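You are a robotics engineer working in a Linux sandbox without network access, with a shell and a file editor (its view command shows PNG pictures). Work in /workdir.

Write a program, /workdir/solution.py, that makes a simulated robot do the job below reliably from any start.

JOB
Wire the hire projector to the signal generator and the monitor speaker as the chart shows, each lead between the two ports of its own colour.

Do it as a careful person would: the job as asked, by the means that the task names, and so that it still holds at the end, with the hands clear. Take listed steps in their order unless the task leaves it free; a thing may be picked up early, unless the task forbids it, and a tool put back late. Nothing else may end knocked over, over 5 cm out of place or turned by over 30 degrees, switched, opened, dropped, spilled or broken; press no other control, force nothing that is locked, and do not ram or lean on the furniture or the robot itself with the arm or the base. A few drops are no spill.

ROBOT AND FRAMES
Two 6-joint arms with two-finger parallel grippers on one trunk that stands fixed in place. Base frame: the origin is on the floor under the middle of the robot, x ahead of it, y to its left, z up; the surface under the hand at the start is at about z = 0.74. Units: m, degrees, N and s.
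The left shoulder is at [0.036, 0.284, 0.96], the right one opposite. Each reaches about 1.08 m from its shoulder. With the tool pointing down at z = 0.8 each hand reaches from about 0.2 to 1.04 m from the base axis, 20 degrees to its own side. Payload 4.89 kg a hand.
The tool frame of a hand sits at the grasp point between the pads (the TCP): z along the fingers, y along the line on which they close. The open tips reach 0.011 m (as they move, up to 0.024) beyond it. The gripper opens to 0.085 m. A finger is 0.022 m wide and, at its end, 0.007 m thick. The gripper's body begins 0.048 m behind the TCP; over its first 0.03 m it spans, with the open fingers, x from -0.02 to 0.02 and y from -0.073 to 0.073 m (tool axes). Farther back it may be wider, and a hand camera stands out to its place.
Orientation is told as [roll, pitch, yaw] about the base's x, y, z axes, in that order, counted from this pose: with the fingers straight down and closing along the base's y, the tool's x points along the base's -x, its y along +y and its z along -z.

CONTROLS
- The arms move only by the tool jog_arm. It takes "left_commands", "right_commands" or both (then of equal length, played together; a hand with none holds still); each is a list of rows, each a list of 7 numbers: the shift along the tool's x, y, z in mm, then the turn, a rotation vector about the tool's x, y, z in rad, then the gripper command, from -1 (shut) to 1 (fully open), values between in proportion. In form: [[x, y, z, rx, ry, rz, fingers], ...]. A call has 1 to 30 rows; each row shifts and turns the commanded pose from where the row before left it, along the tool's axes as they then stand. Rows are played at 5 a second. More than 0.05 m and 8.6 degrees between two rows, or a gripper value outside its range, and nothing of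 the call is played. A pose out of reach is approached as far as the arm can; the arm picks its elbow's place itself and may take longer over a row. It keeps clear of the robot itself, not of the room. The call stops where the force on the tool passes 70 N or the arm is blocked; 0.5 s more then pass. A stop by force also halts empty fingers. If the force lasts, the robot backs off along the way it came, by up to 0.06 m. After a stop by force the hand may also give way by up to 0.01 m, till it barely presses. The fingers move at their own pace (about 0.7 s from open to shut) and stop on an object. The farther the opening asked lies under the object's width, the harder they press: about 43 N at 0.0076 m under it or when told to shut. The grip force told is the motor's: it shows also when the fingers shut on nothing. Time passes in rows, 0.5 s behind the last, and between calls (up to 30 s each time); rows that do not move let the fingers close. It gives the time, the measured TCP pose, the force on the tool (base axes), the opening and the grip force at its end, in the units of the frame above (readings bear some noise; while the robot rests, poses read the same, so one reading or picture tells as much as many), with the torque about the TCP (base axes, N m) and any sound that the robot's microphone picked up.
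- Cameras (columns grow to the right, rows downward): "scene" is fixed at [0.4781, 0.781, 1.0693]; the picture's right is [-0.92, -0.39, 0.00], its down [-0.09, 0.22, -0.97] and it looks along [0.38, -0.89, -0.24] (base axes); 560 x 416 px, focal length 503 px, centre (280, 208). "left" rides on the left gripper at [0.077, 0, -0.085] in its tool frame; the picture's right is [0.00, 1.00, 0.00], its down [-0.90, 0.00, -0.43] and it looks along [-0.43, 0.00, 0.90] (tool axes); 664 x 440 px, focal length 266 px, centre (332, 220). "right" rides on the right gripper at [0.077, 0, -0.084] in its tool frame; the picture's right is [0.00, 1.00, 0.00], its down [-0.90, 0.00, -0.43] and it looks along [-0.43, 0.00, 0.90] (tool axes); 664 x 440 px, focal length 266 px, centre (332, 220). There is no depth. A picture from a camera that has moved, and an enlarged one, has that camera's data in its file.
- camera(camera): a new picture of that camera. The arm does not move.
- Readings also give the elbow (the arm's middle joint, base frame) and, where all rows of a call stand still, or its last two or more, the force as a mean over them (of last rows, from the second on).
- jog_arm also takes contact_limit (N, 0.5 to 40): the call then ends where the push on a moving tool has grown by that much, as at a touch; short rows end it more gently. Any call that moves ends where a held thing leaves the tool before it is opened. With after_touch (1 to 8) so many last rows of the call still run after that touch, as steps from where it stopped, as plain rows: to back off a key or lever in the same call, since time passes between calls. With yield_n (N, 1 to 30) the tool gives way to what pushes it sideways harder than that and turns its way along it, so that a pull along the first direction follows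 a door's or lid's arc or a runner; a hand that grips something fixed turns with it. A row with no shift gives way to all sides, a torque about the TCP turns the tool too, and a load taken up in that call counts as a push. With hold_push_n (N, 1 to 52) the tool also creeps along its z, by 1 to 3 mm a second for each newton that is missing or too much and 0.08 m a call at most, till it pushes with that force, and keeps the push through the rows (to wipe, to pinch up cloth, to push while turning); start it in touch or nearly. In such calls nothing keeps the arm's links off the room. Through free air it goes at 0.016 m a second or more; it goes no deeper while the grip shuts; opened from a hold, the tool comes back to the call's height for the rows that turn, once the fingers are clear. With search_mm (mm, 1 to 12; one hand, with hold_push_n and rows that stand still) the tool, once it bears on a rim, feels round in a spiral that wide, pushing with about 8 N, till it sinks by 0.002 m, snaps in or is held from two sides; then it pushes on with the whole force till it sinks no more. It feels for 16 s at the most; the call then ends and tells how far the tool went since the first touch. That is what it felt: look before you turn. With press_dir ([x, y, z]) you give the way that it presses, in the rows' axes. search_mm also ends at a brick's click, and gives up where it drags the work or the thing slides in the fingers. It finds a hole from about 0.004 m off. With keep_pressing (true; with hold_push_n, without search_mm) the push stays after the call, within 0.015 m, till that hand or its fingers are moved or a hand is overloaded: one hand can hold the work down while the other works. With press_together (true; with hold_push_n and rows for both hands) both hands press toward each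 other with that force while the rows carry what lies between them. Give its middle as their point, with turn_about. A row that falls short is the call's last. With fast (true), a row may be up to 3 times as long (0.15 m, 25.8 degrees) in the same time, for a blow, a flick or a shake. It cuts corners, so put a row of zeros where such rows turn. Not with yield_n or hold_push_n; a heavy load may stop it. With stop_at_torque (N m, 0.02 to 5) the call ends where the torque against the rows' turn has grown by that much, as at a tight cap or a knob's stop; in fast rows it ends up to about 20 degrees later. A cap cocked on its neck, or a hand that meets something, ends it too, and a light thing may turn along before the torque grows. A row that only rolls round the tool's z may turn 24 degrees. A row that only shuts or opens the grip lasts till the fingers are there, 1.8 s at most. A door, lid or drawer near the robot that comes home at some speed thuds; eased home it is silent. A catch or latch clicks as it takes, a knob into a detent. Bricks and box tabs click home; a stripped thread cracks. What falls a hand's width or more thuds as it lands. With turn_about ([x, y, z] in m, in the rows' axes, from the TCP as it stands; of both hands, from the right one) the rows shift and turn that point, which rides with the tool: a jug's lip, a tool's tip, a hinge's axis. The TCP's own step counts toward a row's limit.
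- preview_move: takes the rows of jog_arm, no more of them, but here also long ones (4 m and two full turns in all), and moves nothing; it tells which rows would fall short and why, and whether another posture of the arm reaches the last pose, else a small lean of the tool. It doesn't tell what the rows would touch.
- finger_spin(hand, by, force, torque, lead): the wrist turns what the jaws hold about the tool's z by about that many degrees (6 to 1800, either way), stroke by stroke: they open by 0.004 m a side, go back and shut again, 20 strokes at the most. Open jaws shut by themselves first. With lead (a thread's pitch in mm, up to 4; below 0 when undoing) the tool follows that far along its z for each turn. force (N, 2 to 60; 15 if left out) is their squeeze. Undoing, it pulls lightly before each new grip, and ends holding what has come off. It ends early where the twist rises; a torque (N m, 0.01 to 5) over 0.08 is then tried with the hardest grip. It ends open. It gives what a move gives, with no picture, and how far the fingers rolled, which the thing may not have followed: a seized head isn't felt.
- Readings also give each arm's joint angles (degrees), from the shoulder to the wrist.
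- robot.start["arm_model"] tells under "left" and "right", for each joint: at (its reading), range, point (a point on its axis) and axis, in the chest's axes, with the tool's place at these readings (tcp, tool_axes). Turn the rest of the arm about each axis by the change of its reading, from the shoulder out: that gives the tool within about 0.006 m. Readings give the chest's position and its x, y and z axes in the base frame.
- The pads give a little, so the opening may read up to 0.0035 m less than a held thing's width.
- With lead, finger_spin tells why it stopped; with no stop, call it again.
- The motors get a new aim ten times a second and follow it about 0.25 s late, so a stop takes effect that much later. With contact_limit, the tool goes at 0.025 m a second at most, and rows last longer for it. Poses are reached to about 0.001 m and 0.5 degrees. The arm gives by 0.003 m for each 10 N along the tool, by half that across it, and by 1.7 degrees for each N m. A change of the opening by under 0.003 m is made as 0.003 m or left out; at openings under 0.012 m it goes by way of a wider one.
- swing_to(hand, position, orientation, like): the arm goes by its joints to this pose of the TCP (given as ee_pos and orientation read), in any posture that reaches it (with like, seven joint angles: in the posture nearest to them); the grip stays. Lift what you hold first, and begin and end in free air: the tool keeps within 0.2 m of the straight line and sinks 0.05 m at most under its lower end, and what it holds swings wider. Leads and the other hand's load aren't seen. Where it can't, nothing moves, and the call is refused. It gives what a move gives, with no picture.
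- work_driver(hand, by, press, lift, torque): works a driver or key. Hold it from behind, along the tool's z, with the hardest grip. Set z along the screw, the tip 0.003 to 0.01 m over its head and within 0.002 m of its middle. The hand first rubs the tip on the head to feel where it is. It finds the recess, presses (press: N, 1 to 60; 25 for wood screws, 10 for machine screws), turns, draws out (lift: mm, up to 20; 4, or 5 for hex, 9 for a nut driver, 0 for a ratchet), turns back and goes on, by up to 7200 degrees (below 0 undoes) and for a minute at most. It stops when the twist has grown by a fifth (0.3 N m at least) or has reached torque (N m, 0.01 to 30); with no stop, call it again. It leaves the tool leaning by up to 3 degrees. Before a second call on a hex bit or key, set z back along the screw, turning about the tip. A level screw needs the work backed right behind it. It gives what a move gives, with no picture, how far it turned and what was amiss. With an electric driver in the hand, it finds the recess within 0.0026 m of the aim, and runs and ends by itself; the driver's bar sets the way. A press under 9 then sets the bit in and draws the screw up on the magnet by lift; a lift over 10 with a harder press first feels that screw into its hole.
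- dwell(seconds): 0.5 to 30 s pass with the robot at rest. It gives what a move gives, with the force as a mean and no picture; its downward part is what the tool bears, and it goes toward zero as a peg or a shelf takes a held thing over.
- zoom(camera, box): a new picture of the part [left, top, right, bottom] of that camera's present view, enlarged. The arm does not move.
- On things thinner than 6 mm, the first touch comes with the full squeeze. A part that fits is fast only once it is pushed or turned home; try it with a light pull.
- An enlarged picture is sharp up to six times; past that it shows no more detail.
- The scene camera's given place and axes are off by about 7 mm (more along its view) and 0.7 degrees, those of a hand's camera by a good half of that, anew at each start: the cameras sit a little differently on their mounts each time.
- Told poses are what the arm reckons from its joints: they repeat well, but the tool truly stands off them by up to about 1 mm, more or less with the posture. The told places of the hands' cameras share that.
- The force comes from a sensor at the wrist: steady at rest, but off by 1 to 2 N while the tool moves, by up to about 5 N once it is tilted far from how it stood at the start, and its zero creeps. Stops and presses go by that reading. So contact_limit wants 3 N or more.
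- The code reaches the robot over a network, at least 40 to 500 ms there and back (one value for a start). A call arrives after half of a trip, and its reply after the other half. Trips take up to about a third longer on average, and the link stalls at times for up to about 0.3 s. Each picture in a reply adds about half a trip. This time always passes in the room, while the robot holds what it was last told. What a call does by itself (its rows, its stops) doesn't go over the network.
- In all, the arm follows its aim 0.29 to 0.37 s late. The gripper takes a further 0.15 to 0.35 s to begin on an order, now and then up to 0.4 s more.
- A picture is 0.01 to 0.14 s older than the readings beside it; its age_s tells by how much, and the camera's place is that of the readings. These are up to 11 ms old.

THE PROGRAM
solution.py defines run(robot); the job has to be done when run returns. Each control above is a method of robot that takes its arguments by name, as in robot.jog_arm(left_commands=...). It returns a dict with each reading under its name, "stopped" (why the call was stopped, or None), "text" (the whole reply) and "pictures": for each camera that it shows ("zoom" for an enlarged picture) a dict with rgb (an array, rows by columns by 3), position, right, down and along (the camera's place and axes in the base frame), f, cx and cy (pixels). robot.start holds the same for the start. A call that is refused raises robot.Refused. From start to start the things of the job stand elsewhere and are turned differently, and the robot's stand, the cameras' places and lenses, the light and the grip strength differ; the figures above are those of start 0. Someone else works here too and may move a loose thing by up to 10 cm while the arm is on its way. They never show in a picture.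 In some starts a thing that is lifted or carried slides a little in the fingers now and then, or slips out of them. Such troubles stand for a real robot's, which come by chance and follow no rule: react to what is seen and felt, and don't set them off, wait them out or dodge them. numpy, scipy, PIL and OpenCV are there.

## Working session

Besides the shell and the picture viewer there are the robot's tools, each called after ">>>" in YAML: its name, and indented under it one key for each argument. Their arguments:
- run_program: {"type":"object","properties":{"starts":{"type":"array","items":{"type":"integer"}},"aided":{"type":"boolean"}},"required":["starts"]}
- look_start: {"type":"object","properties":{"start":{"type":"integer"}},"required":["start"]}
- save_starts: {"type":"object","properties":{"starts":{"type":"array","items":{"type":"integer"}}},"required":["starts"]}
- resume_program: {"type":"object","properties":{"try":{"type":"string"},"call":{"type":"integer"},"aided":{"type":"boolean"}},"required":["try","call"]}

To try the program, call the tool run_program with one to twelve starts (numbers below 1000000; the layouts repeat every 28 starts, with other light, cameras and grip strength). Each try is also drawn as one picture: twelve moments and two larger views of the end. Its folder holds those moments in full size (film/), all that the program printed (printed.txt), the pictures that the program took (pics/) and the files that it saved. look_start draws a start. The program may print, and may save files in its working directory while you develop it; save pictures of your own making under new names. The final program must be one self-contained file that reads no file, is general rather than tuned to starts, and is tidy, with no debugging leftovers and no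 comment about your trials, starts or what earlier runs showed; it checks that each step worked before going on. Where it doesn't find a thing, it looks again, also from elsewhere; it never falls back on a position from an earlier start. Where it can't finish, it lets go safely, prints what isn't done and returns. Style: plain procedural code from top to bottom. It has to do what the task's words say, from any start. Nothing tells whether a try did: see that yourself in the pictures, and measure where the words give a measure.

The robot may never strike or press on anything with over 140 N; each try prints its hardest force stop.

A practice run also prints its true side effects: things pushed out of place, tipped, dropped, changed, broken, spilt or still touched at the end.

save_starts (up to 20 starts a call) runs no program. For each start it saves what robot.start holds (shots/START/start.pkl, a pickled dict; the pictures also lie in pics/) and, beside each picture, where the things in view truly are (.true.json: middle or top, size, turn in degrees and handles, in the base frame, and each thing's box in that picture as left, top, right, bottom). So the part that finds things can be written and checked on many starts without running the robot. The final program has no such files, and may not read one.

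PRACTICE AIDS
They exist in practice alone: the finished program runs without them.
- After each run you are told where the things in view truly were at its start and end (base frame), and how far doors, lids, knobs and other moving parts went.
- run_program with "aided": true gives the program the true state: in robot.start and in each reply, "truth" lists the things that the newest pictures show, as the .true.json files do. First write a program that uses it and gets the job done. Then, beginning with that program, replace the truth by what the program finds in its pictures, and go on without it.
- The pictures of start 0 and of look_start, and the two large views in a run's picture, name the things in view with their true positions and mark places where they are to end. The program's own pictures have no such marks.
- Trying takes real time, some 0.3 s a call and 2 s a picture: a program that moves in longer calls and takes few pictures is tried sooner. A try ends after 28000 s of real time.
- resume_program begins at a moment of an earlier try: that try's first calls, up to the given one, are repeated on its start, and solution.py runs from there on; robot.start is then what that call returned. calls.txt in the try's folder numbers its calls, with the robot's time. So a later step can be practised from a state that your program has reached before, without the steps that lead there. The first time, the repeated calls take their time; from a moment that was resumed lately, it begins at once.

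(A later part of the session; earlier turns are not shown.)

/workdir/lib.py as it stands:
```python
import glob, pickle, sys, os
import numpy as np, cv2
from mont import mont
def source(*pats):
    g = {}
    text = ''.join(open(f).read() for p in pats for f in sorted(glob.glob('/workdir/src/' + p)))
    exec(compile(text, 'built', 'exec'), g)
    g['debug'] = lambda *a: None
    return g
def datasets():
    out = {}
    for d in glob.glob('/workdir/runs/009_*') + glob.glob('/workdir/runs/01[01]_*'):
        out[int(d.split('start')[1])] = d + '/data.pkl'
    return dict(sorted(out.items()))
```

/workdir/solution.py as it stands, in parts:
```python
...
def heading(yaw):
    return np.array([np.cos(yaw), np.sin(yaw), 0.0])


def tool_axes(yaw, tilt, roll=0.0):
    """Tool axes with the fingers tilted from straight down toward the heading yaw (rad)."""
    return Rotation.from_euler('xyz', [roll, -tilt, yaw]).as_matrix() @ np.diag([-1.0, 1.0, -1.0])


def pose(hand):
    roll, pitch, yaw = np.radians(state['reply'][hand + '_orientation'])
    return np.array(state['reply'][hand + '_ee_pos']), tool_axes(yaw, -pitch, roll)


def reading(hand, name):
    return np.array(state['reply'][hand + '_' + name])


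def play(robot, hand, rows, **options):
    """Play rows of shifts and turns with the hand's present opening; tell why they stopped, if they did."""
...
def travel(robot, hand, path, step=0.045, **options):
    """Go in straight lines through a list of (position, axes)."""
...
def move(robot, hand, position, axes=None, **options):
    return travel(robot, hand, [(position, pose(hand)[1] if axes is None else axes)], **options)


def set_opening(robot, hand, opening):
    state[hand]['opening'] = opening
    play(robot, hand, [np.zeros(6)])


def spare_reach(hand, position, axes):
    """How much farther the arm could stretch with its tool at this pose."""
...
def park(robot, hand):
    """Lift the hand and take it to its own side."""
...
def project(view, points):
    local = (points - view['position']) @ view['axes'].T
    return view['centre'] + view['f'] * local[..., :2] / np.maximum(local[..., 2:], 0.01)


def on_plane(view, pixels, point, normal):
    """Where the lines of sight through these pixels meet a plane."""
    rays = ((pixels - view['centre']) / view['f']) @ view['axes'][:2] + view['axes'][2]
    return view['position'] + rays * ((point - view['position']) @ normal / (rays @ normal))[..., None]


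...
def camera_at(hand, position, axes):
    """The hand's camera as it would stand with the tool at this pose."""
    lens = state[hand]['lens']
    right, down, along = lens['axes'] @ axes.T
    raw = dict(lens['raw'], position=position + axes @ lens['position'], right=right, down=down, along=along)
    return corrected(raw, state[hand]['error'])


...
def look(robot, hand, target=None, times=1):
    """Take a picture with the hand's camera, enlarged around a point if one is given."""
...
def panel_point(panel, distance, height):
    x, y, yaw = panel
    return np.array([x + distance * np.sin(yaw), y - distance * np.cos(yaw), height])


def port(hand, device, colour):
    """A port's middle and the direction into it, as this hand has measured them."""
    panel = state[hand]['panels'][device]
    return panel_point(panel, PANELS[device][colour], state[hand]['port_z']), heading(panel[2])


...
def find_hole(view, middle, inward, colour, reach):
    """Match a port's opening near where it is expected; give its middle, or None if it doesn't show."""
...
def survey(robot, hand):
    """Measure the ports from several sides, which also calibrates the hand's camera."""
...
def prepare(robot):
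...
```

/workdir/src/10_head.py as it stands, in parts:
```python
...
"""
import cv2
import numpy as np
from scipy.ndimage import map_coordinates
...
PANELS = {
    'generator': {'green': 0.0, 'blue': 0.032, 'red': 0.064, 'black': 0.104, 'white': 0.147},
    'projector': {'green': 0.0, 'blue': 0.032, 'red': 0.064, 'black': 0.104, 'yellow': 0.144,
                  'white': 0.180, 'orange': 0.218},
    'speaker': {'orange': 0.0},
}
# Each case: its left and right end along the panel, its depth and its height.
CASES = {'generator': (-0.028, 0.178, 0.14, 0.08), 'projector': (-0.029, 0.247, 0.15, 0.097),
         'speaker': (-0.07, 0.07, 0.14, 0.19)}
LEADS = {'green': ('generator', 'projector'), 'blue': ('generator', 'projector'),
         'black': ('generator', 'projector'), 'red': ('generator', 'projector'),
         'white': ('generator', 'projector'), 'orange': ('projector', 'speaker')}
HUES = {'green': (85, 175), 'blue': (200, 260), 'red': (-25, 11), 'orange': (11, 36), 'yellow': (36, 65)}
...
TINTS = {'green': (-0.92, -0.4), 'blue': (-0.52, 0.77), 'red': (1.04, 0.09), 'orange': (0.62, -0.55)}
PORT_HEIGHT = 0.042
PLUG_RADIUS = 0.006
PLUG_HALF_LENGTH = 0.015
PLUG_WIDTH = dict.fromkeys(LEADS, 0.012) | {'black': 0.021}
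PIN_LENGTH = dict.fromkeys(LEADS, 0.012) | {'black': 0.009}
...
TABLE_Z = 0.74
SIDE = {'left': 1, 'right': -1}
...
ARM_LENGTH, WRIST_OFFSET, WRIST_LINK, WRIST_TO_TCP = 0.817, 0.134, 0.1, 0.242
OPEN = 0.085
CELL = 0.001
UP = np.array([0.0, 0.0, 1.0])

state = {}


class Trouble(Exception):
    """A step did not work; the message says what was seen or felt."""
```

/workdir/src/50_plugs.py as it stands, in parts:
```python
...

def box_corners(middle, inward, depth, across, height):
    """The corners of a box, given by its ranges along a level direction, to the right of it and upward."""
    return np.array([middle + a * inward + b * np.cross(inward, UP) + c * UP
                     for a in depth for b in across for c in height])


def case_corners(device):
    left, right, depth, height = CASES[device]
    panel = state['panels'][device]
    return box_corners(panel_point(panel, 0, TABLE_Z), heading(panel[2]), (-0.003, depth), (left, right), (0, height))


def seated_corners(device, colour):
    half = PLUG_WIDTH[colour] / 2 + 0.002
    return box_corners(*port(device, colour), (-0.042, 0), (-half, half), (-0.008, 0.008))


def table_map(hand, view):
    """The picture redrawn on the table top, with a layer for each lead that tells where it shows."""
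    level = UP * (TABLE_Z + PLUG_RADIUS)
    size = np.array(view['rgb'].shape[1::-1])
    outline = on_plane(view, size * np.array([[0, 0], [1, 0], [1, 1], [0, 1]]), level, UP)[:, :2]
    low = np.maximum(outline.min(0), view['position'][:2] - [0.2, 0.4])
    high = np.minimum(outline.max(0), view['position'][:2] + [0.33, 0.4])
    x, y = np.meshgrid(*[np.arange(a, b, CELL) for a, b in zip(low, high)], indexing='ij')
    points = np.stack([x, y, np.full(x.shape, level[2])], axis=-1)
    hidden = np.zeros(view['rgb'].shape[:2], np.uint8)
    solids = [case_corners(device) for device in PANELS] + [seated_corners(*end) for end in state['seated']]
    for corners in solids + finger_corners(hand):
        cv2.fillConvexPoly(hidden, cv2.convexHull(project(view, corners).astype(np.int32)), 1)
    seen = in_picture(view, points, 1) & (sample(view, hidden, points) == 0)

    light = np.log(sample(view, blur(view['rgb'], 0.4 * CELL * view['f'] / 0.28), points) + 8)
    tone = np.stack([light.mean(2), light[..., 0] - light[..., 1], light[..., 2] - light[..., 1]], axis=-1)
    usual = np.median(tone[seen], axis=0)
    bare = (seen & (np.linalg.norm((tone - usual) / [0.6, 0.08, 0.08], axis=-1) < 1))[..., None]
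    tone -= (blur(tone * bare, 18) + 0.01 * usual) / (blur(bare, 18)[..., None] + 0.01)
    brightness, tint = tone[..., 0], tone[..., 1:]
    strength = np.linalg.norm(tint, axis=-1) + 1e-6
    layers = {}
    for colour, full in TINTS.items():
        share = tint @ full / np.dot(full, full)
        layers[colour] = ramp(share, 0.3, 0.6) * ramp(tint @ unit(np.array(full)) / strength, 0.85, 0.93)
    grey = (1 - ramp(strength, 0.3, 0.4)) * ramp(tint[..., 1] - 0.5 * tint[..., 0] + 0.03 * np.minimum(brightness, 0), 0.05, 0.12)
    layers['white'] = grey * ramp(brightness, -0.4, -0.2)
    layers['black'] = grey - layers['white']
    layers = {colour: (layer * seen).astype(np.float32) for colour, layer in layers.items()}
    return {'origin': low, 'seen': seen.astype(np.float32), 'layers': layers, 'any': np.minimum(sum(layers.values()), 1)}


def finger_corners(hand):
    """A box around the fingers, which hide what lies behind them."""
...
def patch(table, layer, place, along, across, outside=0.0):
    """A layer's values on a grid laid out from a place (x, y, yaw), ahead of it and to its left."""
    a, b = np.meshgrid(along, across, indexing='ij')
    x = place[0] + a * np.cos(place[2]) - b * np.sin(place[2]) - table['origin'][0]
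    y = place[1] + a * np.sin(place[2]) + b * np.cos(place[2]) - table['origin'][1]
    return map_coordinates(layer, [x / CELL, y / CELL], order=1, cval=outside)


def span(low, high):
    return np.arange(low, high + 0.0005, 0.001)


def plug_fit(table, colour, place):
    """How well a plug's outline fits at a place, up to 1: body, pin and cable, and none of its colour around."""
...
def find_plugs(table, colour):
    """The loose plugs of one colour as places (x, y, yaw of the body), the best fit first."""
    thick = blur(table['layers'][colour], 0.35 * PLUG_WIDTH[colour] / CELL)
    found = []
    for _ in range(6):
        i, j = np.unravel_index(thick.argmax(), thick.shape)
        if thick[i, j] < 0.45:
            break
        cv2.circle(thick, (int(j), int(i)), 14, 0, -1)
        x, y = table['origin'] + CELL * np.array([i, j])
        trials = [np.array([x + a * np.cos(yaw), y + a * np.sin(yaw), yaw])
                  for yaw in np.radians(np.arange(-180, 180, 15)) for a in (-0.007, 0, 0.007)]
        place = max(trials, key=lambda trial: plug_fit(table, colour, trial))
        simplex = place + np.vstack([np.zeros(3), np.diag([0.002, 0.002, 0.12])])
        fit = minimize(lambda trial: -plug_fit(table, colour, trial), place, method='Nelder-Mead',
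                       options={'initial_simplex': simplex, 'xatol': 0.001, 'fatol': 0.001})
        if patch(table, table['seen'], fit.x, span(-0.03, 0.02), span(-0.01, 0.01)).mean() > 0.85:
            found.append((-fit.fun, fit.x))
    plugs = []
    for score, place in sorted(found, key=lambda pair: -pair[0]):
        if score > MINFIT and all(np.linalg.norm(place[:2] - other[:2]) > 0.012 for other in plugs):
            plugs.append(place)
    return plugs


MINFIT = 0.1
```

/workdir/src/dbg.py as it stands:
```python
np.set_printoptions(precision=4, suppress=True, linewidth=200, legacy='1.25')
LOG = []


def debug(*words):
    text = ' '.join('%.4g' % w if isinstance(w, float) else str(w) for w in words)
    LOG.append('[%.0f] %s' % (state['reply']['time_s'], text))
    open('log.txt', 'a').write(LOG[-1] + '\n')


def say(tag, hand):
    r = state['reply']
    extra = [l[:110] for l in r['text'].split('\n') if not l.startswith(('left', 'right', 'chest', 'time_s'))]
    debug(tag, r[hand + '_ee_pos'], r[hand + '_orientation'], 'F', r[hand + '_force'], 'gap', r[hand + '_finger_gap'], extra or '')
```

View /workdir/v/b.png

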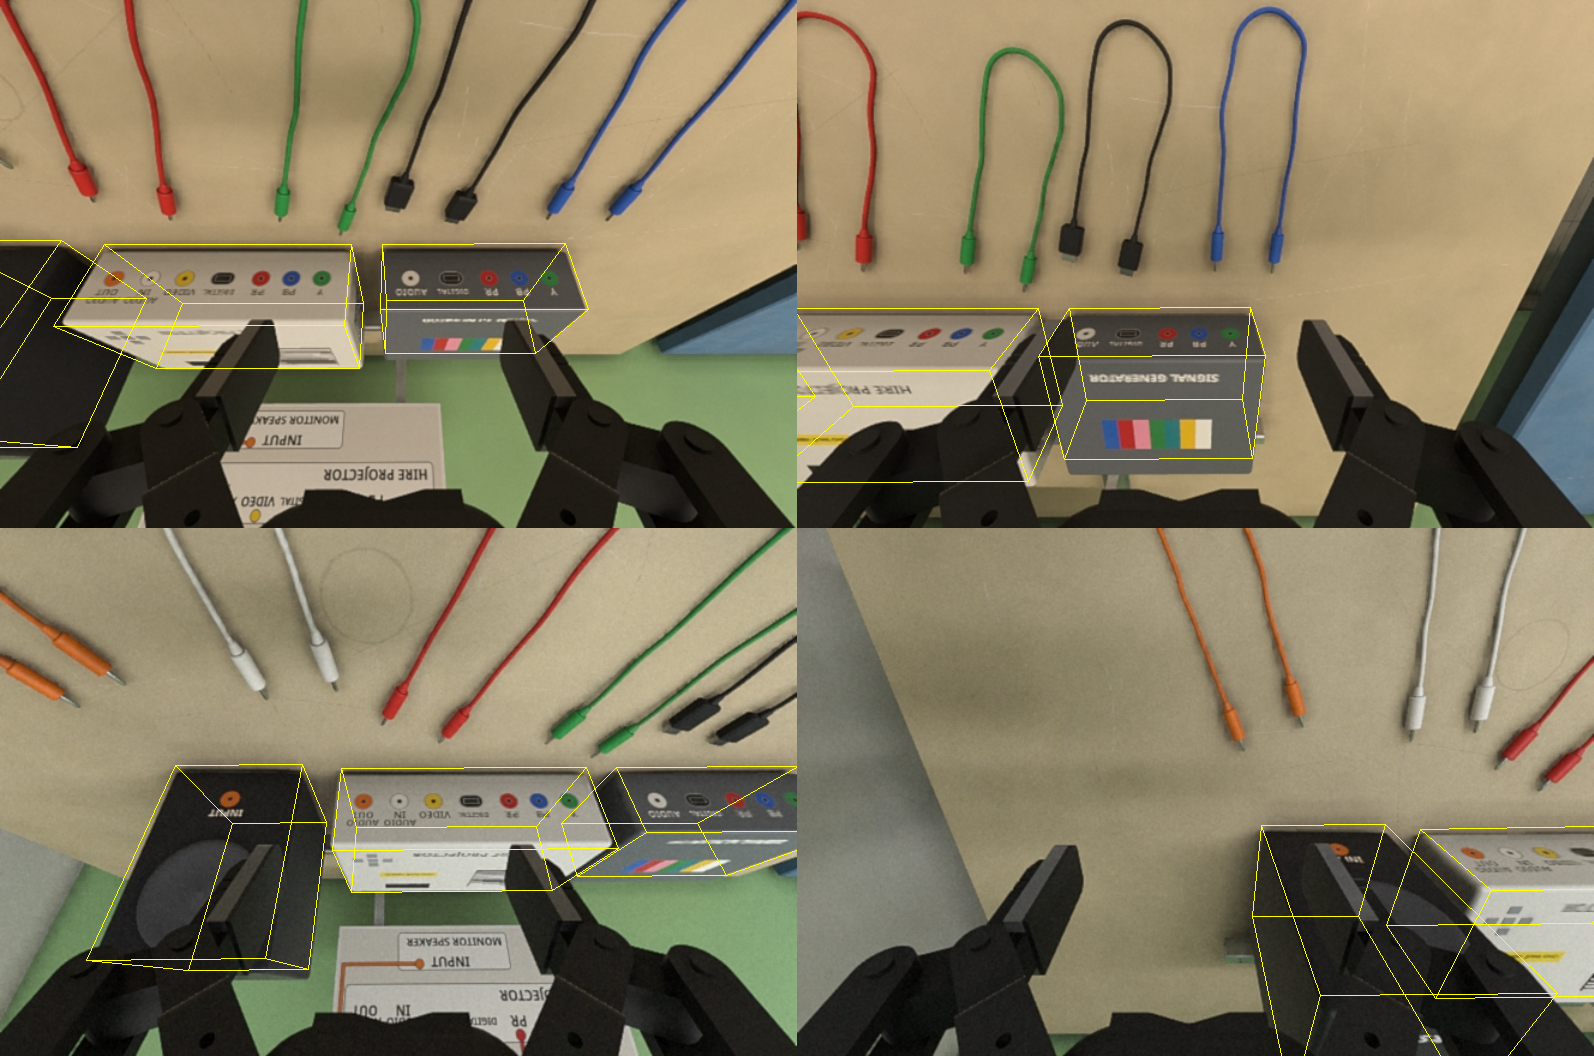

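```bash
cd /workdir; python - <<'EOF'
s = open('src/10_head.py').read()
s = s.replace("""CASES = {'generator': (-0.028, 0.178, 0.14, 0.08), 'projector': (-0.029, 0.247, 0.15, 0.097),
         'speaker': (-0.07, 0.07, 0.14, 0.19)}
LEADS = {'green': ('generator', 'projector'), 'blue': ('generator', 'projector'),
         'black': ('generator', 'projector'), 'red': ('generator', 'projector'),
""", """CASES = {'generator': (-0.028, 0.178, 0.16, 0.08), 'projector': (-0.029, 0.247, 0.16, 0.095),
         'speaker': (-0.07, 0.07, 0.16, 0.2)}
LEADS = {'black': ('generator', 'projector'), 'green': ('generator', 'projector'),
         'blue': ('generator', 'projector'), 'red': ('generator', 'projector'),
""")
s = s.replace("OPEN = 0.085\nCELL = 0.001\n", """OPEN = 0.085
# The outline of the gripper and its camera: along the tool's z, the range in x and the half width in y.
OUTLINE = np.array([(-0.17, -0.045, 0.045, 0.045), (-0.11, -0.04, 0.1, 0.06), (-0.07, -0.02, 0.1, 0.073),
                    (-0.048, -0.02, 0.02, 0.073), (-0.02, -0.014, 0.014, 0.04), (0.022, -0.011, 0.011, 0.02)])

# The handling.
TILT = np.radians(15)
TOUCH_HEIGHT = 0.0255
GRIP_BACK = 0.007
CABLE_WIDTH = 0.004
EASY_SPAN = 0.27
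CELL = 0.001
""")
open('src/10_head.py', 'w').write(s)
s = open('src/50_plugs.py').read()
a = s.index("def box_corners"); b = s.index("def table_map")
s = s[:a] + '''def solids():
    """The cases and the seated plugs as boxes: origin, axes (inward, right, up), low corner, high corner."""
    boxes = []
    for device, panel in state['panels'].items():
        left, right, depth, height = CASES[device]
        origin, inward = panel_point(panel, 0, TABLE_Z), heading(panel[2])
        axes = np.array([inward, np.cross(inward, UP), UP])
        boxes.append((origin, axes, (-0.003, left - 0.003, 0), (depth, right + 0.003, height + 0.003)))
        for colour in PANELS[device]:
            if (device, colour) in state['seated']:
                half = PLUG_WIDTH[colour] / 2 + 0.002
                boxes.append((port(device, colour)[0], axes, (-0.042, -half, -0.008), (0, half, 0.008)))
    return boxes


''' + s[b:]
s = s.replace("""    solids = [case_corners(device) for device in PANELS] + [seated_corners(*end) for end in state['seated']]
    for corners in solids + finger_corners(hand):
""", """    boxes = [origin + np.array(list(product(*zip(low, high)))) @ axes for origin, axes, low, high in solids()]
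    for corners in boxes + finger_corners(hand):
""")
s = s.replace("    low = np.maximum(outline", "    origin = np.maximum(outline").replace("    high = np.minimum(outline", "    end = np.minimum(outline").replace("for a, b in zip(low, high)], indexing", "for a, b in zip(origin, end)], indexing").replace("{'origin': low,", "{'origin': origin,")
s = s.replace("boxes = [origin + np.array(list(product(*zip(low, high)))) @ axes for origin, axes, low, high in solids()]", "boxes = [base + np.array(list(product(*zip(low, high)))) @ axes for base, axes, low, high in solids()]")
s = s.replace("""        if score > MINFIT and all(np.linalg.norm(place[:2] - other[:2]) > 0.012 for other in plugs):
            plugs.append(place)
    return plugs


MINFIT = 0.1
""", """        apart = [np.abs(seen_from(other, place)) > [0.035, 0.8 * PLUG_WIDTH[colour]] for other in plugs]
        if score > 0.45 and all(np.any(gaps) for gaps in apart):
            plugs.append(place)
    return plugs
""")
s = s.replace("def span(low, high):", '''def seen_from(place, point):
    """How far a point lies ahead of a place and to its left."""
    dx, dy = point[:2] - place[:2]
    return np.array([dx * np.cos(place[2]) + dy * np.sin(place[2]), dy * np.cos(place[2]) - dx * np.sin(place[2])])


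def ahead(place, distance):
    return place + distance * heading(place[2])


def span(low, high):''')
s = s.replace("""        x, y = table['origin'] + CELL * np.array([i, j])
        trials = [np.array([x + a * np.cos(yaw), y + a * np.sin(yaw), yaw])
                  for yaw in np.radians(np.arange(-180, 180, 15)) for a in (-0.007, 0, 0.007)]
""", """        middle = table['origin'] + CELL * np.array([i, j])
        trials = [ahead(np.r_[middle, yaw], shift)
                  for yaw in np.radians(np.arange(-180, 180, 15)) for shift in (-0.007, 0, 0.007)]
""")
s += '''

def look_down(robot, hand, spot, times=2):
    """Map the table around a spot from above."""
    other = 'left' if hand == 'right' else 'right'
    park(robot, other)
    axes = tool_axes(0, 0)
    position = np.array([np.clip(spot[0] + 0.02, 0.6, 0.9), spot[1], TABLE_Z + 0.24])
    while spare_reach(hand, position, axes) < 0.01:
        position += [-0.008, 0.005 * SIDE[hand], 0]
    now, now_axes = pose(hand)
    travel(robot, hand, [(np.r_[now[:2], max(now[2], TABLE_Z + 0.15)], now_axes), (position, axes)])
    return table_map(hand, look(robot, hand, np.array([spot[0] - 0.03, spot[1], TABLE_Z]), times))
'''
open('src/50_plugs.py', 'w').write(s)
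s = open('src/10_head.py').read()
s = s.replace("import cv2\n", "from itertools import product\n\nimport cv2\n")
open('src/10_head.py', 'w').write(s)
EOF
cat > src/60_holds.py <<'EOF'


# ---------------------------------------------------------------- choosing where to grip and where to lay down

def grip_pose(place, tilt):
    """The tool's pose with its fingertips on the table at a place."""
    height = 0.022 * np.cos(tilt) + 0.011 * abs(np.sin(tilt)) + 0.0014
    return np.array([place[0], place[1], TABLE_Z + height]), tool_axes(place[2], tilt)


def has_room(hand, position, axes):
    """Whether the arm reaches a pose and its gripper stays clear of the cases and the seated plugs."""
    points = []
    for z in np.linspace(OUTLINE[0, 0], OUTLINE[-1, 0], 25):
        low, high, half = [np.interp(z, OUTLINE[:, 0], OUTLINE[:, k]) for k in (1, 2, 3)]
        points += product(np.linspace(low, high, 4), np.linspace(-half, half, 9), [z])
    points = position + np.array(points) @ axes.T
    for origin, box_axes, low, high in solids():
        local = (points - origin) @ box_axes.T
        if np.any(np.all((local > low) & (local < high), axis=1)):
            return False
    return spare_reach(hand, position, axes) > 0.008


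def clutter(table, place, along, inner, outer):
    """The area in mm2 that is not bare table in two strips, one on each side of a place."""
    across = np.r_[-span(inner, outer), span(inner, outer)]
    return patch(table, table['any'] + 1 - table['seen'], place, span(*along), across, 1.0).sum()


def is_crossed(table, colour, place, along, half):
    others = sum(table['layers'][other] for other in TINTS if other != colour)
    return patch(table, others, place, span(*along), span(-half, half)).sum() > 12


def lies_free(table, colour, plug):
    """Whether the fingers can come down beside a plug and take nothing else with it."""
    half = PLUG_WIDTH[colour] / 2
    beside = clutter(table, plug, (-0.02, 0.012), half + 0.003, half + 0.013)
    in_front = clutter(table, plug, (0.016, 0.024), half + 0.001, half + 0.005)
    debug('   free?', colour, plug, float(beside), float(in_front))
    return beside + in_front < 15 and not is_crossed(table, colour, plug, (-0.018, 0.024), half + 0.002)


def trace_cable(table, colour, plug):
    """Places on the cable behind a plug, 5 mm apart, each heading toward the plug."""
    filled = 0.6 * table['layers'][colour] + 0.4 * table['any']
    places = [ahead(plug, -0.02)]
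    for _ in range(26):
        turns = np.linspace(-0.45, 0.45, 19)
        fits = [patch(table, filled, places[-1] + [0, 0, turn], span(-0.012, -0.002), span(-0.001, 0.001)).mean()
                - 0.1 * abs(turn) for turn in turns]
        if max(fits) < 0.3:
            break
        places.append(ahead(places[-1] + [0, 0, turns[np.argmax(fits)]], -0.005))
    return [np.r_[middle[:2], np.arctan2(*(front - back)[1::-1])]
            for front, middle, back in zip(places, places[2:], places[4:])]


def find_hold(table, colour, plug, hands):
    """The best way to take a plug: by its body if that lies free, or else by its cable, as near as can be."""
    options = []
    if lies_free(table, colour, plug):
        options.append((ahead(plug, -GRIP_BACK), PLUG_WIDTH[colour], GRIP_BACK))
    for number, place in enumerate(trace_cable(table, colour, plug)):
        if (number > 0 and clutter(table, place, (-0.013, 0.013), 0.005, 0.015) < 15
                and not is_crossed(table, colour, place, (-0.013, 0.013), 0.005)):
            options.append((place, CABLE_WIDTH, 0.03 + 0.005 * number))
    for place, width, behind in options:
        yaw = (place[2] + np.pi) % (2 * np.pi) - np.pi
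        backward = abs(yaw) > np.radians(105)
        place = np.r_[place[:2], yaw - np.pi * np.sign(yaw) * backward]
        for tilt, hand in product((0, TILT) if width == CABLE_WIDTH else (TILT,), hands):
            if has_room(hand, *grip_pose(place, tilt)):
                return {'hand': hand, 'colour': colour, 'plug': plug, 'place': place, 'tilt': tilt,
                        'width': width, 'behind': behind, 'backward': backward}
    return None


def free_spot(table, hold, wish, partner):
    """A place for a plug near the wished one, with bare table around it and within its cable's reach."""
    colour, hand = hold['colour'], hold['hand']
    taken = table['any'] - 0.7 * table['layers'][colour] + 1 - table['seen']
    front = state['panels']['projector'][0]
    spots = []
    for x, y in product(np.arange(front - 0.22, front - 0.07, 0.01), wish[1] + np.arange(-0.12, 0.121, 0.01)):
        spot = np.array([x, y, 0.0])
        cost = patch(table, taken, spot, span(-0.035, 0.035)[::2], span(-0.03, 0.03)[::2], 1.0).sum() / 8
        cost += 100 * np.linalg.norm(spot[:2] - wish[:2])
        cost += 500 * max(np.linalg.norm(ahead(spot, -0.025)[:2] - partner[:2]) - EASY_SPAN + 0.02, 0)
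        cost += 500 * max(0.05 - (y - partner[1]) * np.sign(wish[1] - partner[1]), 0)
        spots.append((cost, spot))
    for cost, spot in sorted(spots, key=lambda pair: pair[0]):
        if has_room(hand, *grip_pose(ahead(spot, 0.03 - hold['behind']), hold['tilt'])):
            debug('   spot', spot, 'wish', wish, float(cost))
            return spot
    raise Trouble('there is no room to lay the %s plug' % colour)
EOF
cat > src/70_handle.py <<'EOF'


# ---------------------------------------------------------------- handling a plug

def check_held(hold):
    gap = reading(hold['hand'], 'finger_gap')
    if not hold['width'] - 0.0032 < gap < hold['width'] + 0.002:
        raise Trouble('the fingers stand %.1f mm apart on the %s lead' % (1000 * gap, hold['colour']))


def take(robot, hold):
    """Grip a lead at the chosen place, with the fingertips just above the table."""
    hand, colour = hold['hand'], hold['colour']
    position, axes = grip_pose(hold['place'], hold['tilt'])
    state[hand]['opening'] = hold['width'] + 0.011
    travel(robot, hand, [(position - 0.1 * axes[:, 2] + 0.08 * UP, axes), (position + 0.07 * UP, axes)])
    table = table_map(hand, look(robot, hand, np.r_[hold['plug'][:2], TABLE_Z], 2))
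    near = [plug for plug in find_plugs(table, colour) if np.linalg.norm(seen_from(hold['plug'], plug)) < 0.008]
    debug('   hover', [(seen_from(hold['plug'], p) * 1000, np.degrees(p[2] - hold['plug'][2]).round(1), plug_fit(table, colour, p).round(2)) for p in find_plugs(table, colour)])
    if hold['width'] > CABLE_WIDTH:
        if not near:
            raise Trouble('the %s plug is no longer where it was seen' % colour)
        position[:2] += seen_from(hold['plug'], near[0])[1] * heading(hold['plug'][2] + np.pi / 2)[:2]
    move(robot, hand, position + 0.014 * UP, axes)
    touched = move(robot, hand, position - 0.004 * UP, axes, step=0.002, contact_limit=3)
    height = pose(hand)[0][2] - position[2]
    debug('   touch', touched and touched[:30], float(height * 1000), (pose(hand)[0] - position)[:2] * 1000, reading(hand, 'force'))
    if height > 0.0028:
        raise Trouble('the fingers came down on something beside the %s lead' % colour)
    move(robot, hand, pose(hand)[0] + 0.0008 * UP)
    set_opening(robot, hand, 0)
    hold['height'] = pose(hand)[0][2]
    debug('   shut', float(reading(hand, 'finger_gap')) * 1000, float(reading(hand, 'gripper_force')), float(hold['height']))
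    check_held(hold)


def carry(robot, hold, path):
    stopped = travel(robot, hold['hand'], path, step=0.025)
    debug('   carried', stopped, reading(hold['hand'], 'force'), float(reading(hold['hand'], 'finger_gap')) * 1000)
    if stopped:
        raise Trouble('carrying the %s lead ended early: %s' % (hold['colour'], stopped))
    check_held(hold)


def let_go(robot, hand):
    """Open the fingers a little and draw them away along their length."""
    set_opening(robot, hand, min(float(reading(hand, 'finger_gap')) + 0.008, OPEN))
    position, axes = pose(hand)
    move(robot, hand, position - 0.06 * axes[:, 2])


def lay_down(robot, hold, spot):
    """Draw a held lead out from under others, carry it to a spot and lay it there with its plug ahead."""
    hand = hold['hand']
    position, axes = pose(hand)
    sign = -1 if hold['backward'] else 1
    path = []
    if hold['width'] == CABLE_WIDTH:
        position = position - sign * 0.05 * heading(hold['place'][2]) + 0.003 * UP
        path.append((position, axes))
    yaw = -np.sign(hold['place'][2]) * np.radians(100) if hold['backward'] else 0.0
    goal, goal_axes = grip_pose(ahead(np.r_[spot[:2], yaw], -sign * hold['behind']), hold['tilt'])
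    goal[2] = hold['height'] + 0.001
    lead_in = sign * heading(yaw) * (0.03 if hold['width'] == CABLE_WIDTH else 0)
    path += [(position + 0.04 * UP, axes), (goal + lead_in + 0.04 * UP, goal_axes), (goal + 0.008 * UP, goal_axes)]
    carry(robot, hold, path)
    move(robot, hand, goal, step=0.002, contact_limit=3)
    let_go(robot, hand)


def seat_pose(hold, device):
    """The tool's pose with the held plug home in its port."""
    middle, inward = port(device, hold['colour'])
    position = middle - inward * (PLUG_HALF_LENGTH + GRIP_BACK)
    position[2] = hold.get('height', TABLE_Z + 0.0265) + PORT_HEIGHT - PLUG_RADIUS + 0.0005
    return position, tool_axes(state['panels'][device][2], TILT)


def press(robot, hand, direction, force, rows, **options):
    axes = pose(hand)[1]
    return play(robot, hand, [np.zeros(6)] * rows, hold_push_n=force, press_dir=list(map(float, direction @ axes)), **options)


def plug_in(robot, hold, device):
    """Carry a held plug to its port, push it home and try it with a light pull."""
    hand, colour = hold['hand'], hold['colour']
    home, axes = seat_pose(hold, device)
    middle, inward = port(device, colour)
    position, now_axes = pose(hand)
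    lane = home[2] + 0.028
    before = home - 0.04 * inward
    back = np.r_[min(position[0], before[0]), position[1], lane]
    look(robot, hand, position - 0.018 * UP, 3)
    carry(robot, hold, [(position + 0.02 * UP, now_axes), (back, now_axes), (np.r_[before[:2], lane], axes), (before, axes)])
    hole = find_hole(look(robot, hand, middle, 3), middle, inward, colour, 0.008)
    debug('   hole', None if hole is None else (hole - middle) * 1000)
    if hole is not None:
        view = camera_at(hand, *pose(hand))
        state['panels'][device][:2] += (on_plane(view, project(view, hole), middle, UP) - middle)[:2]
        home, axes = seat_pose(hold, device)
    start = home - (PIN_LENGTH[colour] + 0.006) * inward
    move(robot, hand, start, axes)
    move(robot, hand, start, axes)
    idle = reading(hand, 'force')
    move(robot, hand, home + 0.01 * inward, axes, step=0.002, contact_limit=4)
    depth = (pose(hand)[0] - home) @ inward
    debug('   met', (pose(hand)[0] - home) * 1000, reading(hand, 'force'), 'idle', idle)
    for number, force in enumerate((28, 40, 50)):
        if number == 1 or (number == 0 and depth < -0.0078 and colour != 'black'):
            press(robot, hand, inward, 8, 2, search_mm=5)
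            say('   search', hand)
        press(robot, hand, inward, force, 8)
        pushed = pose(hand)[0]
        debug('   pushed', force, (pushed - home) * 1000, reading(hand, 'force'), reading(hand, 'orientation'), state['reply']['stopped'])
        press(robot, hand, -inward, 4, 5)
        give = (pushed - pose(hand)[0]) @ inward
        debug('   pulled', float(give * 1000), reading(hand, 'force'))
        if give < 0.004:
            state['seated'].add((device, colour))
            let_go(robot, hand)
            look(robot, hand, middle, 3)
            return
        move(robot, hand, pushed, step=0.002, contact_limit=4)
    move(robot, hand, before, axes)
    raise Trouble('the %s plug does not stay in the %s' % (colour, device))


def give_up(robot, hand):
    """Lay down whatever the hand still holds, clear of the panels, and lift the hand."""
    position, axes = pose(hand)
    if state[hand]['opening'] == 0 and reading(hand, 'finger_gap') > 0.001 and position[2] > TABLE_Z + 0.035:
        position[0] = min(position[0], state['panels']['projector'][0] - 0.12)
        move(robot, hand, position, step=0.02)
        move(robot, hand, np.r_[position[:2], TABLE_Z + 0.027], step=0.004, contact_limit=3)
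    let_go(robot, hand)
EOF
cat > src/80_main.py <<'EOF'


# ---------------------------------------------------------------- the job

def open_ends(colour):
    return [device for device in LEADS[colour] if (device, colour) not in state['seated']]


def nearer_hand(spot):
    return 'left' if spot[1] > 0 else 'right'


def scan(robot):
    """Look over the whole table and note where the loose plugs lie."""
    left = port('generator', 'green')[0]
    state['loose'] = {colour: [] for colour in LEADS}
    for x, y in ((-0.09, -0.75), (-0.09, -0.45), (-0.09, -0.1)):
        spot = left[:2] + [x, y]
        table = look_down(robot, nearer_hand(spot), spot, 1)
        for colour, known in state['loose'].items():
            for plug in find_plugs(table, colour):
                if all(np.linalg.norm(seen_from(other, plug)) > 0.02 for other in known):
                    known.append(plug)
    debug('scan', {c: [p.round(3).tolist() for p in v] for c, v in state['loose'].items()})


def plan(colour):
    """The next move for a lead: the plug, its device or else a spot on the way, the hands for it, the other end."""
    ends = open_ends(colour)
    plugs = state['loose'][colour][:len(ends)]
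    if len(plugs) < len(ends):
        raise Trouble('a plug of the %s lead is not in sight' % colour)
    if len(ends) == 2:
        forward = heading(0) + heading(plugs[0][2]) + heading(plugs[1][2])
        plugs.sort(key=lambda plug: -plug[:2] @ np.cross(UP, forward)[:2])
        partners = [ahead(plug, -0.025) for plug in plugs[::-1]]
    else:
        middle, inward = port(*{(device, colour) for device in LEADS[colour]}.intersection(state['seated']).pop())
        partners = [middle - 0.04 * inward]
    moves = []
    for plug, device, partner in zip(plugs, ends, partners):
        middle, inward = port(device, colour)
        side = 1 if device == LEADS[colour][0] else -1
        hands = [hand for hand in sorted(SIDE, key=lambda h: -SIDE[h] * (plug[1] + middle[1]))
                 if spare_reach(hand, *seat_pose({'colour': colour}, device)) > 0.015
                 and spare_reach(hand, *grip_pose(plug, TILT)) > 0.012]
        stretch = np.linalg.norm((middle - 0.04 * inward - partner)[:2])
        direct = hands and (len(ends) == 1 or (side * (middle[1] - partner[1]) > 0.03 and stretch < EASY_SPAN))
        wish = np.array([middle[0] - 0.19, partner[1] + side * np.clip(side * (middle[1] - partner[1]), 0.06, 0.21)])
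        outward = side * (middle[1] - plug[1])
        moves.append({'plug': plug, 'device': device if direct else None, 'wish': wish, 'partner': partner,
                      'hands': hands if direct else sorted(SIDE, key=lambda h: -SIDE[h] * (plug[1] + wish[1])),
                      'rank': (not direct, outward if direct else -outward)})
    return sorted(moves, key=lambda move: move['rank'])


def refresh(robot, colour, hand, spot):
    """Look at a spot and bring the list of a lead's loose plugs up to date."""
    table = look_down(robot, hand, spot)
    unseen = [plug for plug in state['loose'][colour]
              if patch(table, table['seen'], plug, span(-0.03, 0.03), span(-0.015, 0.015)).min() < 0.5]
    found = find_plugs(table, colour)
    state['loose'][colour] = found + [plug for plug in unseen if all(np.linalg.norm(seen_from(p, plug)) > 0.03 for p in found)]
    return table


def advance(robot, colour):
    """Make one move with a lead; tell whether there was one to make."""
    looked = None
    for _ in range(3):
        step = plan(colour)[0]
        if looked is not None and np.linalg.norm(looked - step['plug'][:2]) < 0.04:
            break
        looked = step['plug'][:2]
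        table = refresh(robot, colour, step['hands'][0], looked)
    hold = find_hold(table, colour, step['plug'], step['hands'])
    debug('step', colour, step['plug'], step['device'], step['hands'], hold and (hold['hand'], hold['width'], hold['behind'], hold['backward']))
    if hold is None:
        return False
    hand = state['busy'] = hold['hand']
    park(robot, 'left' if hand == 'right' else 'right')
    rest = [plug for plug in state['loose'][colour] if plug is not step['plug']]
    if step['device'] and hold['width'] > CABLE_WIDTH and not hold['backward']:
        take(robot, hold)
        plug_in(robot, hold, step['device'])
        state['loose'][colour] = rest
    else:
        wish = step['wish'] if not step['device'] else np.array([step['wish'][0], step['plug'][1]])
        spot = free_spot(look_down(robot, hand, wish + [0.03, 0]), hold, wish, step['partner'])
        take(robot, hold)
        lay_down(robot, hold, spot)
        state['loose'][colour] = [spot] + rest
    return True


def run(robot):
    prepare(robot)
    for hand, other in (('left', 'right'), ('right', 'left')):
        park(robot, other)
        survey(robot, hand)
    scan(robot)
    for _ in range(30):
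        waiting = [colour for colour in LEADS if open_ends(colour)]
        if not waiting:
            break
        state['busy'] = None
        try:
            if not any(advance(robot, colour) for colour in waiting):
                debug('STUCK')
                break
        except Trouble as trouble:
            debug('TROUBLE', trouble)
            print(trouble)
            if state['busy']:
                give_up(robot, state['busy'])
            scan(robot)
    scan(robot)
    for hand in SIDE:
        park(robot, hand)
    print('not done:', [(device, colour) for colour in LEADS for device in open_ends(colour)])
EOF
cat > build.sh <<'EOF'
cd /workdir; cat src/10_head.py src/dbg.py src/[2-9]0_*.py > solution.py; python -c "import solution"
EOF
sh build.sh; python t_find.py 2 | sed 's/np.float64//g;s/np.float32//g' | tail -3;  python t_find.py 1 | sed 's/np.float64//g;s/np.float32//g'
```

```text
bad 2 [(35, 1, 'green', (0.49), array([ 0.817,  0.059, -3.068])), (33, 3, 'blue', (0.48), array([0.746, 0.232, 2.945]))]
miss []
low [(39, 'red', (0.47)), (40, 'red', (0.48)), (32, 'black', (0.5)), (41, 'white', (0.5)), (34, 'blue', (0.51)), (31, 'red', (0.51)), (46, 'white', (0.51)), (42, 'orange', (0.51)), (49, 'red', (0.52)), (44, 'white', (0.53)), (32, 'green', (0.55)), (50, 'white', (0.57)), (40, 'white', (0.58)), (48, 'red', (0.59)), (34, 'white', (0.63))]
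time/view 0.9883428062711443
black 130 [[0.5, 0.53, 0.63, 0.75, 0.84], [-1.23, -0.35, 1.68, 3.58, 4.71], [-2.12, -0.99, 0.91, 3.15, 4.66], [-177.1, -3.18, -0.08, 93.79, 178.38]]
green 224 [[0.5, 0.55, 0.79, 0.87, 0.89], [-3.59, -3.01, -1.4, 0.76, 2.45], [-4.5, -2.39, -0.15, 1.95, 3.69], [-4.92, -1.99, 0.13, 2.29, 5.98]]
blue 138 [[0.48, 0.52, 0.77, 0.9, 0.92], [-4.67, -2.98, -1.12, 0.76, 2.71], [-3.69, -1.04, 0.64, 3.04, 6.67], [-4.73, -1.33, 0.48, 3.93, 8.59]]
red 254 [[0.47, 0.5, 0.79, 0.88, 0.89], [-5.52, -3.1, -1.18, 0.89, 4.45], [-5.63, -3.41, -0.09, 2.32, 4.86], [-6.85, -3.8, 0.11, 4.29, 170.05]]
white 160 [[0.45, 0.5, 0.74, 0.87, 0.91], [-3.72, -2.4, -0.57, 2.52, 4.02], [-6.41, -3.68, -0.38, 1.37, 2.54], [-5.25, -2.42, -0.26, 0.99, 1.3]]
orange 167 [[0.46, 0.49, 0.8, 0.89, 0.91], [0.0, 0.0, 0.0, 0.0, 0.0], [0.0, 0.0, 0.0, 0.0, 0.0], [0.0, 0.0, 0.0, 0.0, 0.0]]
bad 21 [(42, 4, 'blue', (0.65), array([ 0.664,  0.217, -3.097])), (54, 4, 'green', (0.65), array([ 0.751,  0.076, -0.02 ])), (42, 6, 'green', (0.64), array([ 0.797,  0.007, -0.398])), (47, 0, 'black', (0.62), array([0.986, 0.596, 0.169])), (54, 2, 'green', (0.62), array([ 0.749,  0.072, -3.221])), (28, 4, 'blue', (0.59), array([ 0.687,  0.233, -3.115])), (34, 4, 'blue', (0.59), array([0.761, 0.21 , 2.884])), (53, 4, 'blue', (0.59), array([0.773, 0.37 , 2.937])), (39, 4, 'blue', (0.58), array([ 0.648,  0.227, -2.923])), (42, 0, 'red', (0.55), array([ 0.731, -0.102, -3.06 ])), (42, 2, 'blue', (0.54), array([ 0.668,  0.221, -0.05 ])), (42, 0, 'blue', (0.53), array([ 0.677,  0.221, -0.001]))]
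miss [(28, 0, 'black', array([0.81 , 0.2  , 0.746])), (28, 0, 'black', array([0.783, 0.146, 0.746])), (28, 8, 'white', array([ 0.819, -0.223,  0.746])), (28, 8, 'white', array([ 0.813, -0.272,  0.746])), (29, 0, 'black', array([0.814, 0.197, 0.746])), (29, 0, 'black', array([0.802, 0.138, 0.746])), (29, 8, 'white', array([ 0.819, -0.249,  0.746])), (29, 8, 'white', array([ 0.817, -0.309,  0.746])), (30, 0, 'black', array([0.785, 0.187, 0.746])), (30, 0, 'black', array([0.783, 0.135, 0.746]))]
low [(34, 'white', (0.45)), (37, 'white', (0.46)), (33, 'orange', (0.46)), (42, 'orange', (0.46)), (50, 'red', (0.47)), (50, 'white', (0.47)), (53, 'orange', (0.47)), (42, 'orange', (0.47)), (31, 'white', (0.47)), (50, 'orange', (0.47)), (34, 'blue', (0.48)), (38, 'orange', (0.48)), (43, 'red', (0.48)), (41, 'red', (0.48)), (46, 'white', (0.48))]
```

```bash
cd /workdir; python - <<'EOF'
s = open('src/80_main.py').read()
a = s.index("def scan"); b = s.index("def plan")
s = s[:a] + '''def scan(robot):
    """Look over the table, and then farther around, until all loose plugs have been seen."""
    corner = port('generator', 'green')[0][:2]
    state['loose'] = {colour: [] for colour in LEADS}
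    usual = [(-0.08, -0.72), (-0.08, -0.48), (-0.08, -0.24), (-0.08, 0.0)]
    wider = [(0.06, -0.78), (-0.08, -0.92), (-0.2, -0.84), (-0.2, -0.6), (-0.2, -0.36), (-0.2, -0.12), (-0.2, 0.12),
             (-0.08, 0.2), (0.06, 0.16), (-0.08, -0.12), (-0.08, -0.36), (-0.08, -0.6)]
    for offset in usual + wider:
        if all(len(state['loose'][colour]) >= len(open_ends(colour)) for colour in LEADS):
            break
        spot = corner + offset
        table = look_down(robot, nearer_hand(spot), spot)
        for colour in LEADS:
            if open_ends(colour):
                update_plugs(table, colour)
    debug('scan', {c: [p.round(3).tolist() for p in v] for c, v in state['loose'].items()})


''' + s[b:]
a = s.index("def refresh"); b = s.index("def advance")
s = s[:a] + s[b:]
s = s.replace("def scan(robot)", '''def update_plugs(table, colour):
    """Bring the list of a lead's loose plugs up to date with a map."""
    found = find_plugs(table, colour)
    unseen = [plug for plug in state['loose'][colour]
              if patch(table, table['seen'], plug, span(-0.04, 0.02), span(-0.015, 0.015)).min() < 0.5
              and all(np.linalg.norm(seen_from(other, plug)) > 0.03 for other in found)]
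    state['loose'][colour] = found + unseen


def scan(robot)''')
s = s.replace("        table = refresh(robot, colour, step['hands'][0], looked)\n", "        table = look_down(robot, step['hands'][0], looked)\n        update_plugs(table, colour)\n")
s = s.replace("""    scan(robot)
    for hand in SIDE:
        park""", """    for y in (0.2, -0.15):
        look_down(robot, nearer_hand([0, y]), np.array([0.78, y])); look(robot, nearer_hand([0, y]))
    for hand in SIDE:
        park""")
open('src/80_main.py', 'w').write(s)
s = open('src/50_plugs.py').read()
s = s.replace("span(-0.03, 0.02), span(-0.01, 0.01)).mean() > 0.85", "span(-0.035, 0.015), span(-0.01, 0.01)).mean() > 0.93")
s = s.replace("def look_down(robot, hand, spot, times=2)", "def look_down(robot, hand, spot)").replace("TABLE_Z]), times))", "TABLE_Z]), 2))")
open('src/50_plugs.py', 'w').write(s)
EOF
sh build.sh; python t_find.py 2 | sed 's/np.float64//g;s/np.float32//g' | tail -3
```

```text
bad 0 []
miss []
low [(40, 'red', (0.48)), (32, 'black', (0.5)), (41, 'white', (0.5)), (34, 'red', (0.53)), (32, 'green', (0.55)), (40, 'white', (0.58)), (34, 'white', (0.63)), (35, 'black', (0.63)), (33, 'orange', (0.65)), (42, 'orange', (0.66)), (42, 'red', (0.67)), (46, 'white', (0.67)), (42, 'orange', (0.68)), (33, 'orange', (0.68)), (33, 'orange', (0.69))]
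```

>>> run_program:
  starts: [43,28,44]

```text
start 43: the program ran to its end; ended at 2127 s after 1037 calls; force stops 0; side effects: set green lead a on the floor; set green lead b on the floor; picture: runs/012_start43/film.png
truly, at the start (base frame, m): green lead middle [0.708, 0.097, 0.743]; green plug middle [0.828, 0.083, 0.746], turned -111.0 degrees; green plug middle [0.806, 0.027, 0.746], turned -111.0 degrees; blue lead middle [0.686, 0.315, 0.743]; blue plug middle [0.803, 0.341, 0.746], turned -92.0 degrees; blue plug middle [0.801, 0.281, 0.746], turned -92.0 degrees; red lead middle [0.686, -0.056, 0.743]; red plug middle [0.804, -0.077, 0.746], turned -115.0 degrees; red plug middle [0.779, -0.132, 0.746], turned -115.0 degrees; black lead middle [0.691, 0.194, 0.743]; black plug middle [0.809, 0.192, 0.746], turned -106.0 degrees; black plug middle [0.792, 0.135, 0.746], turned -106.0 degrees; white lead middle [0.628, -0.226, 0.743]; white plug middle [0.739, -0.181, 0.746], turned -82.0 degrees; white plug middle [0.747, -0.24, 0.746], turned -82.0 degrees; orange lead middle [0.637, -0.426, 0.743]
truly, at the end (base frame, m): green lead middle [0.447, 0.623, 0.019]; green plug middle [0.527, 0.545, 0.006], turned -55.0 degrees; blue lead middle [0.686, 0.315, 0.743]; blue plug middle [0.803, 0.341, 0.746], turned -92.0 degrees; blue plug middle [0.801, 0.281, 0.746], turned -92.0 degrees; red lead middle [0.686, -0.056, 0.743]; red plug middle [0.804, -0.077, 0.746], turned -115.0 degrees; red plug middle [0.779, -0.132, 0.746], turned -115.0 degrees; black lead middle [0.767, 0.072, 0.762]; black plug middle [0.864, 0.189, 0.782], turned -86.0 degrees; black plug middle [0.863, -0.048, 0.781], turned -95.0 degrees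; white lead middle [0.628, -0.226, 0.743]; white plug middle [0.739, -0.181, 0.746], turned -82.0 degrees; white plug middle [0.747, -0.24, 0.746], turned -82.0 degrees; orange lead middle [0.637, -0.426, 0.743]; orange plug middle [0.733, -0.353, 0.746], turned -67.0 degrees
the green plug does not stay in the projector
a plug of the green lead is not in sight
the green plug does not stay in the projector
a plug of the green lead is not in sight
a plug of the green lead is not in sight
a plug of the green lead is not in sight
a plug of the green lead is not in sight
a plug of the green lead is not in sight
a plug of the green lead is not in sight
a plug of the green lead is not in sight
a plug of the green lead is not in sight
a plug of the green lead is not in sight
a plug of the green lead is not in sight
a plug of the green lead is not in sight
a plug of the green lead is not in sight
a plug of the green lead is not in sight
a plug of the green lead is not in sight
a plug of the green lead is not in sight
a plug of the green lead is not in sight
a plug of the green lead is not in sight
a plug of the green lead is not in sight
a plug of the green lead is not in sight
a plug of the green lead is not in sight
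a plug of the green lead is not in sight
a plug of the green lead is not in sight
a plug of the green lead is not in sight
not done: [('generator', 'green'), ('projector', 'green'), ('generator', 'blue'), ('projector', 'blue'), ('generator', 'red'), ('projector', 'red'), ('generator', 'white'), ('projector', 'white'), ('projector', 'orange'), ('speaker', 'orange')]

start 28: the program ran to its end; ended at 973 s after 493 calls; force stops 0; side effects: none; picture: runs/012_start28/film.png
truly, at the start (base frame, m): green lead middle [0.698, 0.072, 0.743]; green plug middle [0.817, 0.09, 0.746], turned -96.0 degrees; green plug middle [0.811, 0.031, 0.746], turned -96.0 degrees; blue lead middle [0.624, 0.27, 0.743]; blue plug middle [0.742, 0.289, 0.746], turned -95.0 degrees; blue plug middle [0.737, 0.229, 0.746], turned -95.0 degrees; red lead middle [0.694, -0.135, 0.743]; red plug middle [0.814, -0.113, 0.746], turned -93.0 degrees; red plug middle [0.807, -0.171, 0.746], turned -92.0 degrees; black lead middle [0.688, 0.2, 0.743]; black plug middle [0.81, 0.199, 0.746], turned -117.0 degrees; black plug middle [0.783, 0.146, 0.746], turned -117.0 degrees; white lead middle [0.702, -0.226, 0.743]; white plug middle [0.819, -0.223, 0.746], turned -101.0 degrees; white plug middle [0.813, -0.272, 0.746], turned -105.0 degrees; orange lead middle [0.696, -0.452, 0.743]
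truly, at the end (base frame, m): green lead middle [0.806, 0.177, 0.768]; green plug middle [0.864, 0.054, 0.782], turned -91.0 degrees; green plug middle [0.867, 0.292, 0.782], turned -90.0 degrees; blue lead middle [0.768, 0.142, 0.763]; blue plug middle [0.867, 0.261, 0.782], turned -89.0 degrees; blue plug middle [0.865, 0.022, 0.782], turned -91.0 degrees; red lead middle [0.765, 0.11, 0.763]; red plug middle [0.865, 0.229, 0.782], turned -90.0 degrees; red plug middle [0.862, -0.01, 0.781], turned -91.0 degrees; black lead middle [0.77, 0.08, 0.76]; black plug middle [0.865, 0.189, 0.782], turned -92.0 degrees; black plug middle [0.863, -0.049, 0.781], turned -95.0 degrees; white lead middle [0.718, -0.16, 0.755]; white plug middle [0.696, -0.043, 0.746], turned -29.0 degrees; white plug middle [0.866, -0.126, 0.782], turned -90.0 degrees; orange lead middle [0.696, -0.452, 0.743]
the green plug does not stay in the projector
a plug of the white lead is not in sight
a plug of the white lead is not in sight
a plug of the white lead is not in sight
a plug of the white lead is not in sight
a plug of the white lead is not in sight
a plug of the white lead is not in sight
a plug of the white lead is not in sight
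a plug of the white lead is not in sight
a plug of the white lead is not in sight
a plug of the white lead is not in sight
a plug of the white lead is not in sight
a plug of the white lead is not in sight
a plug of the white lead is not in sight
a plug of the white lead is not in sight
a plug of the white lead is not in sight
a plug of the white lead is not in sight
not done: [('generator', 'white'), ('projector', 'orange'), ('speaker', 'orange')]

start 44: the program ran to its end; ended at 912 s after 490 calls; force stops 0; side effects: none; picture: runs/012_start44/film.png
truly, at the start (base frame, m): green lead middle [0.711, 0.112, 0.743]; green plug middle [0.829, 0.135, 0.746], turned -93.0 degrees; green plug middle [0.826, 0.075, 0.746], turned -93.0 degrees; blue lead middle [0.62, 0.322, 0.742]; blue plug middle [0.722, 0.385, 0.746], turned -73.0 degrees; blue plug middle [0.74, 0.328, 0.746], turned -73.0 degrees; red lead middle [0.662, 0.021, 0.743]; red plug middle [0.782, 0.028, 0.746], turned -101.0 degrees; red plug middle [0.77, -0.031, 0.746], turned -101.0 degrees; black lead middle [0.7, 0.256, 0.743]; black plug middle [0.812, 0.291, 0.746], turned -87.0 degrees; black plug middle [0.815, 0.231, 0.746], turned -87.0 degrees; white lead middle [0.711, -0.164, 0.743]; white plug middle [0.83, -0.148, 0.746], turned -97.0 degrees; white plug middle [0.822, -0.208, 0.746], turned -97.0 degrees; orange lead middle [0.683, -0.338, 0.743]
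truly, at the end (base frame, m): green lead middle [0.768, 0.273, 0.762]; green plug middle [0.867, 0.391, 0.782], turned -90.0 degrees; green plug middle [0.864, 0.152, 0.782], turned -91.0 degrees; blue lead middle [0.768, 0.24, 0.763]; blue plug middle [0.866, 0.359, 0.782], turned -90.0 degrees; blue plug middle [0.866, 0.12, 0.782], turned -91.0 degrees; red lead middle [0.768, 0.208, 0.764]; red plug middle [0.866, 0.328, 0.782], turned -91.0 degrees; red plug middle [0.866, 0.088, 0.782], turned -91.0 degrees; black lead middle [0.7, 0.106, 0.753]; black plug middle [0.672, 0.264, 0.746], turned -18.0 degrees; black plug middle [0.865, 0.048, 0.781], turned -91.0 degrees; white lead middle [0.729, -0.082, 0.753]; white plug middle [0.697, 0.027, 0.746], turned -26.0 degrees; white plug middle [0.866, -0.029, 0.782], turned -89.0 degrees; orange lead middle [0.683, -0.338, 0.743]
the blue plug does not stay in the projector
a plug of the white lead is not in sight
a plug of the white lead is not in sight
a plug of the white lead is not in sight
a plug of the white lead is not in sight
a plug of the white lead is not in sight
a plug of the white lead is not in sight
a plug of the white lead is not in sight
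a plug of the white lead is not in sight
a plug of the white lead is not in sight
a plug of the white lead is not in sight
a plug of the white lead is not in sight
a plug of the white lead is not in sight
a plug of the white lead is not in sight
a plug of the white lead is not in sight
a plug of the white lead is not in sight
not done: [('generator', 'white'), ('projector', 'orange'), ('speaker', 'orange')]
```

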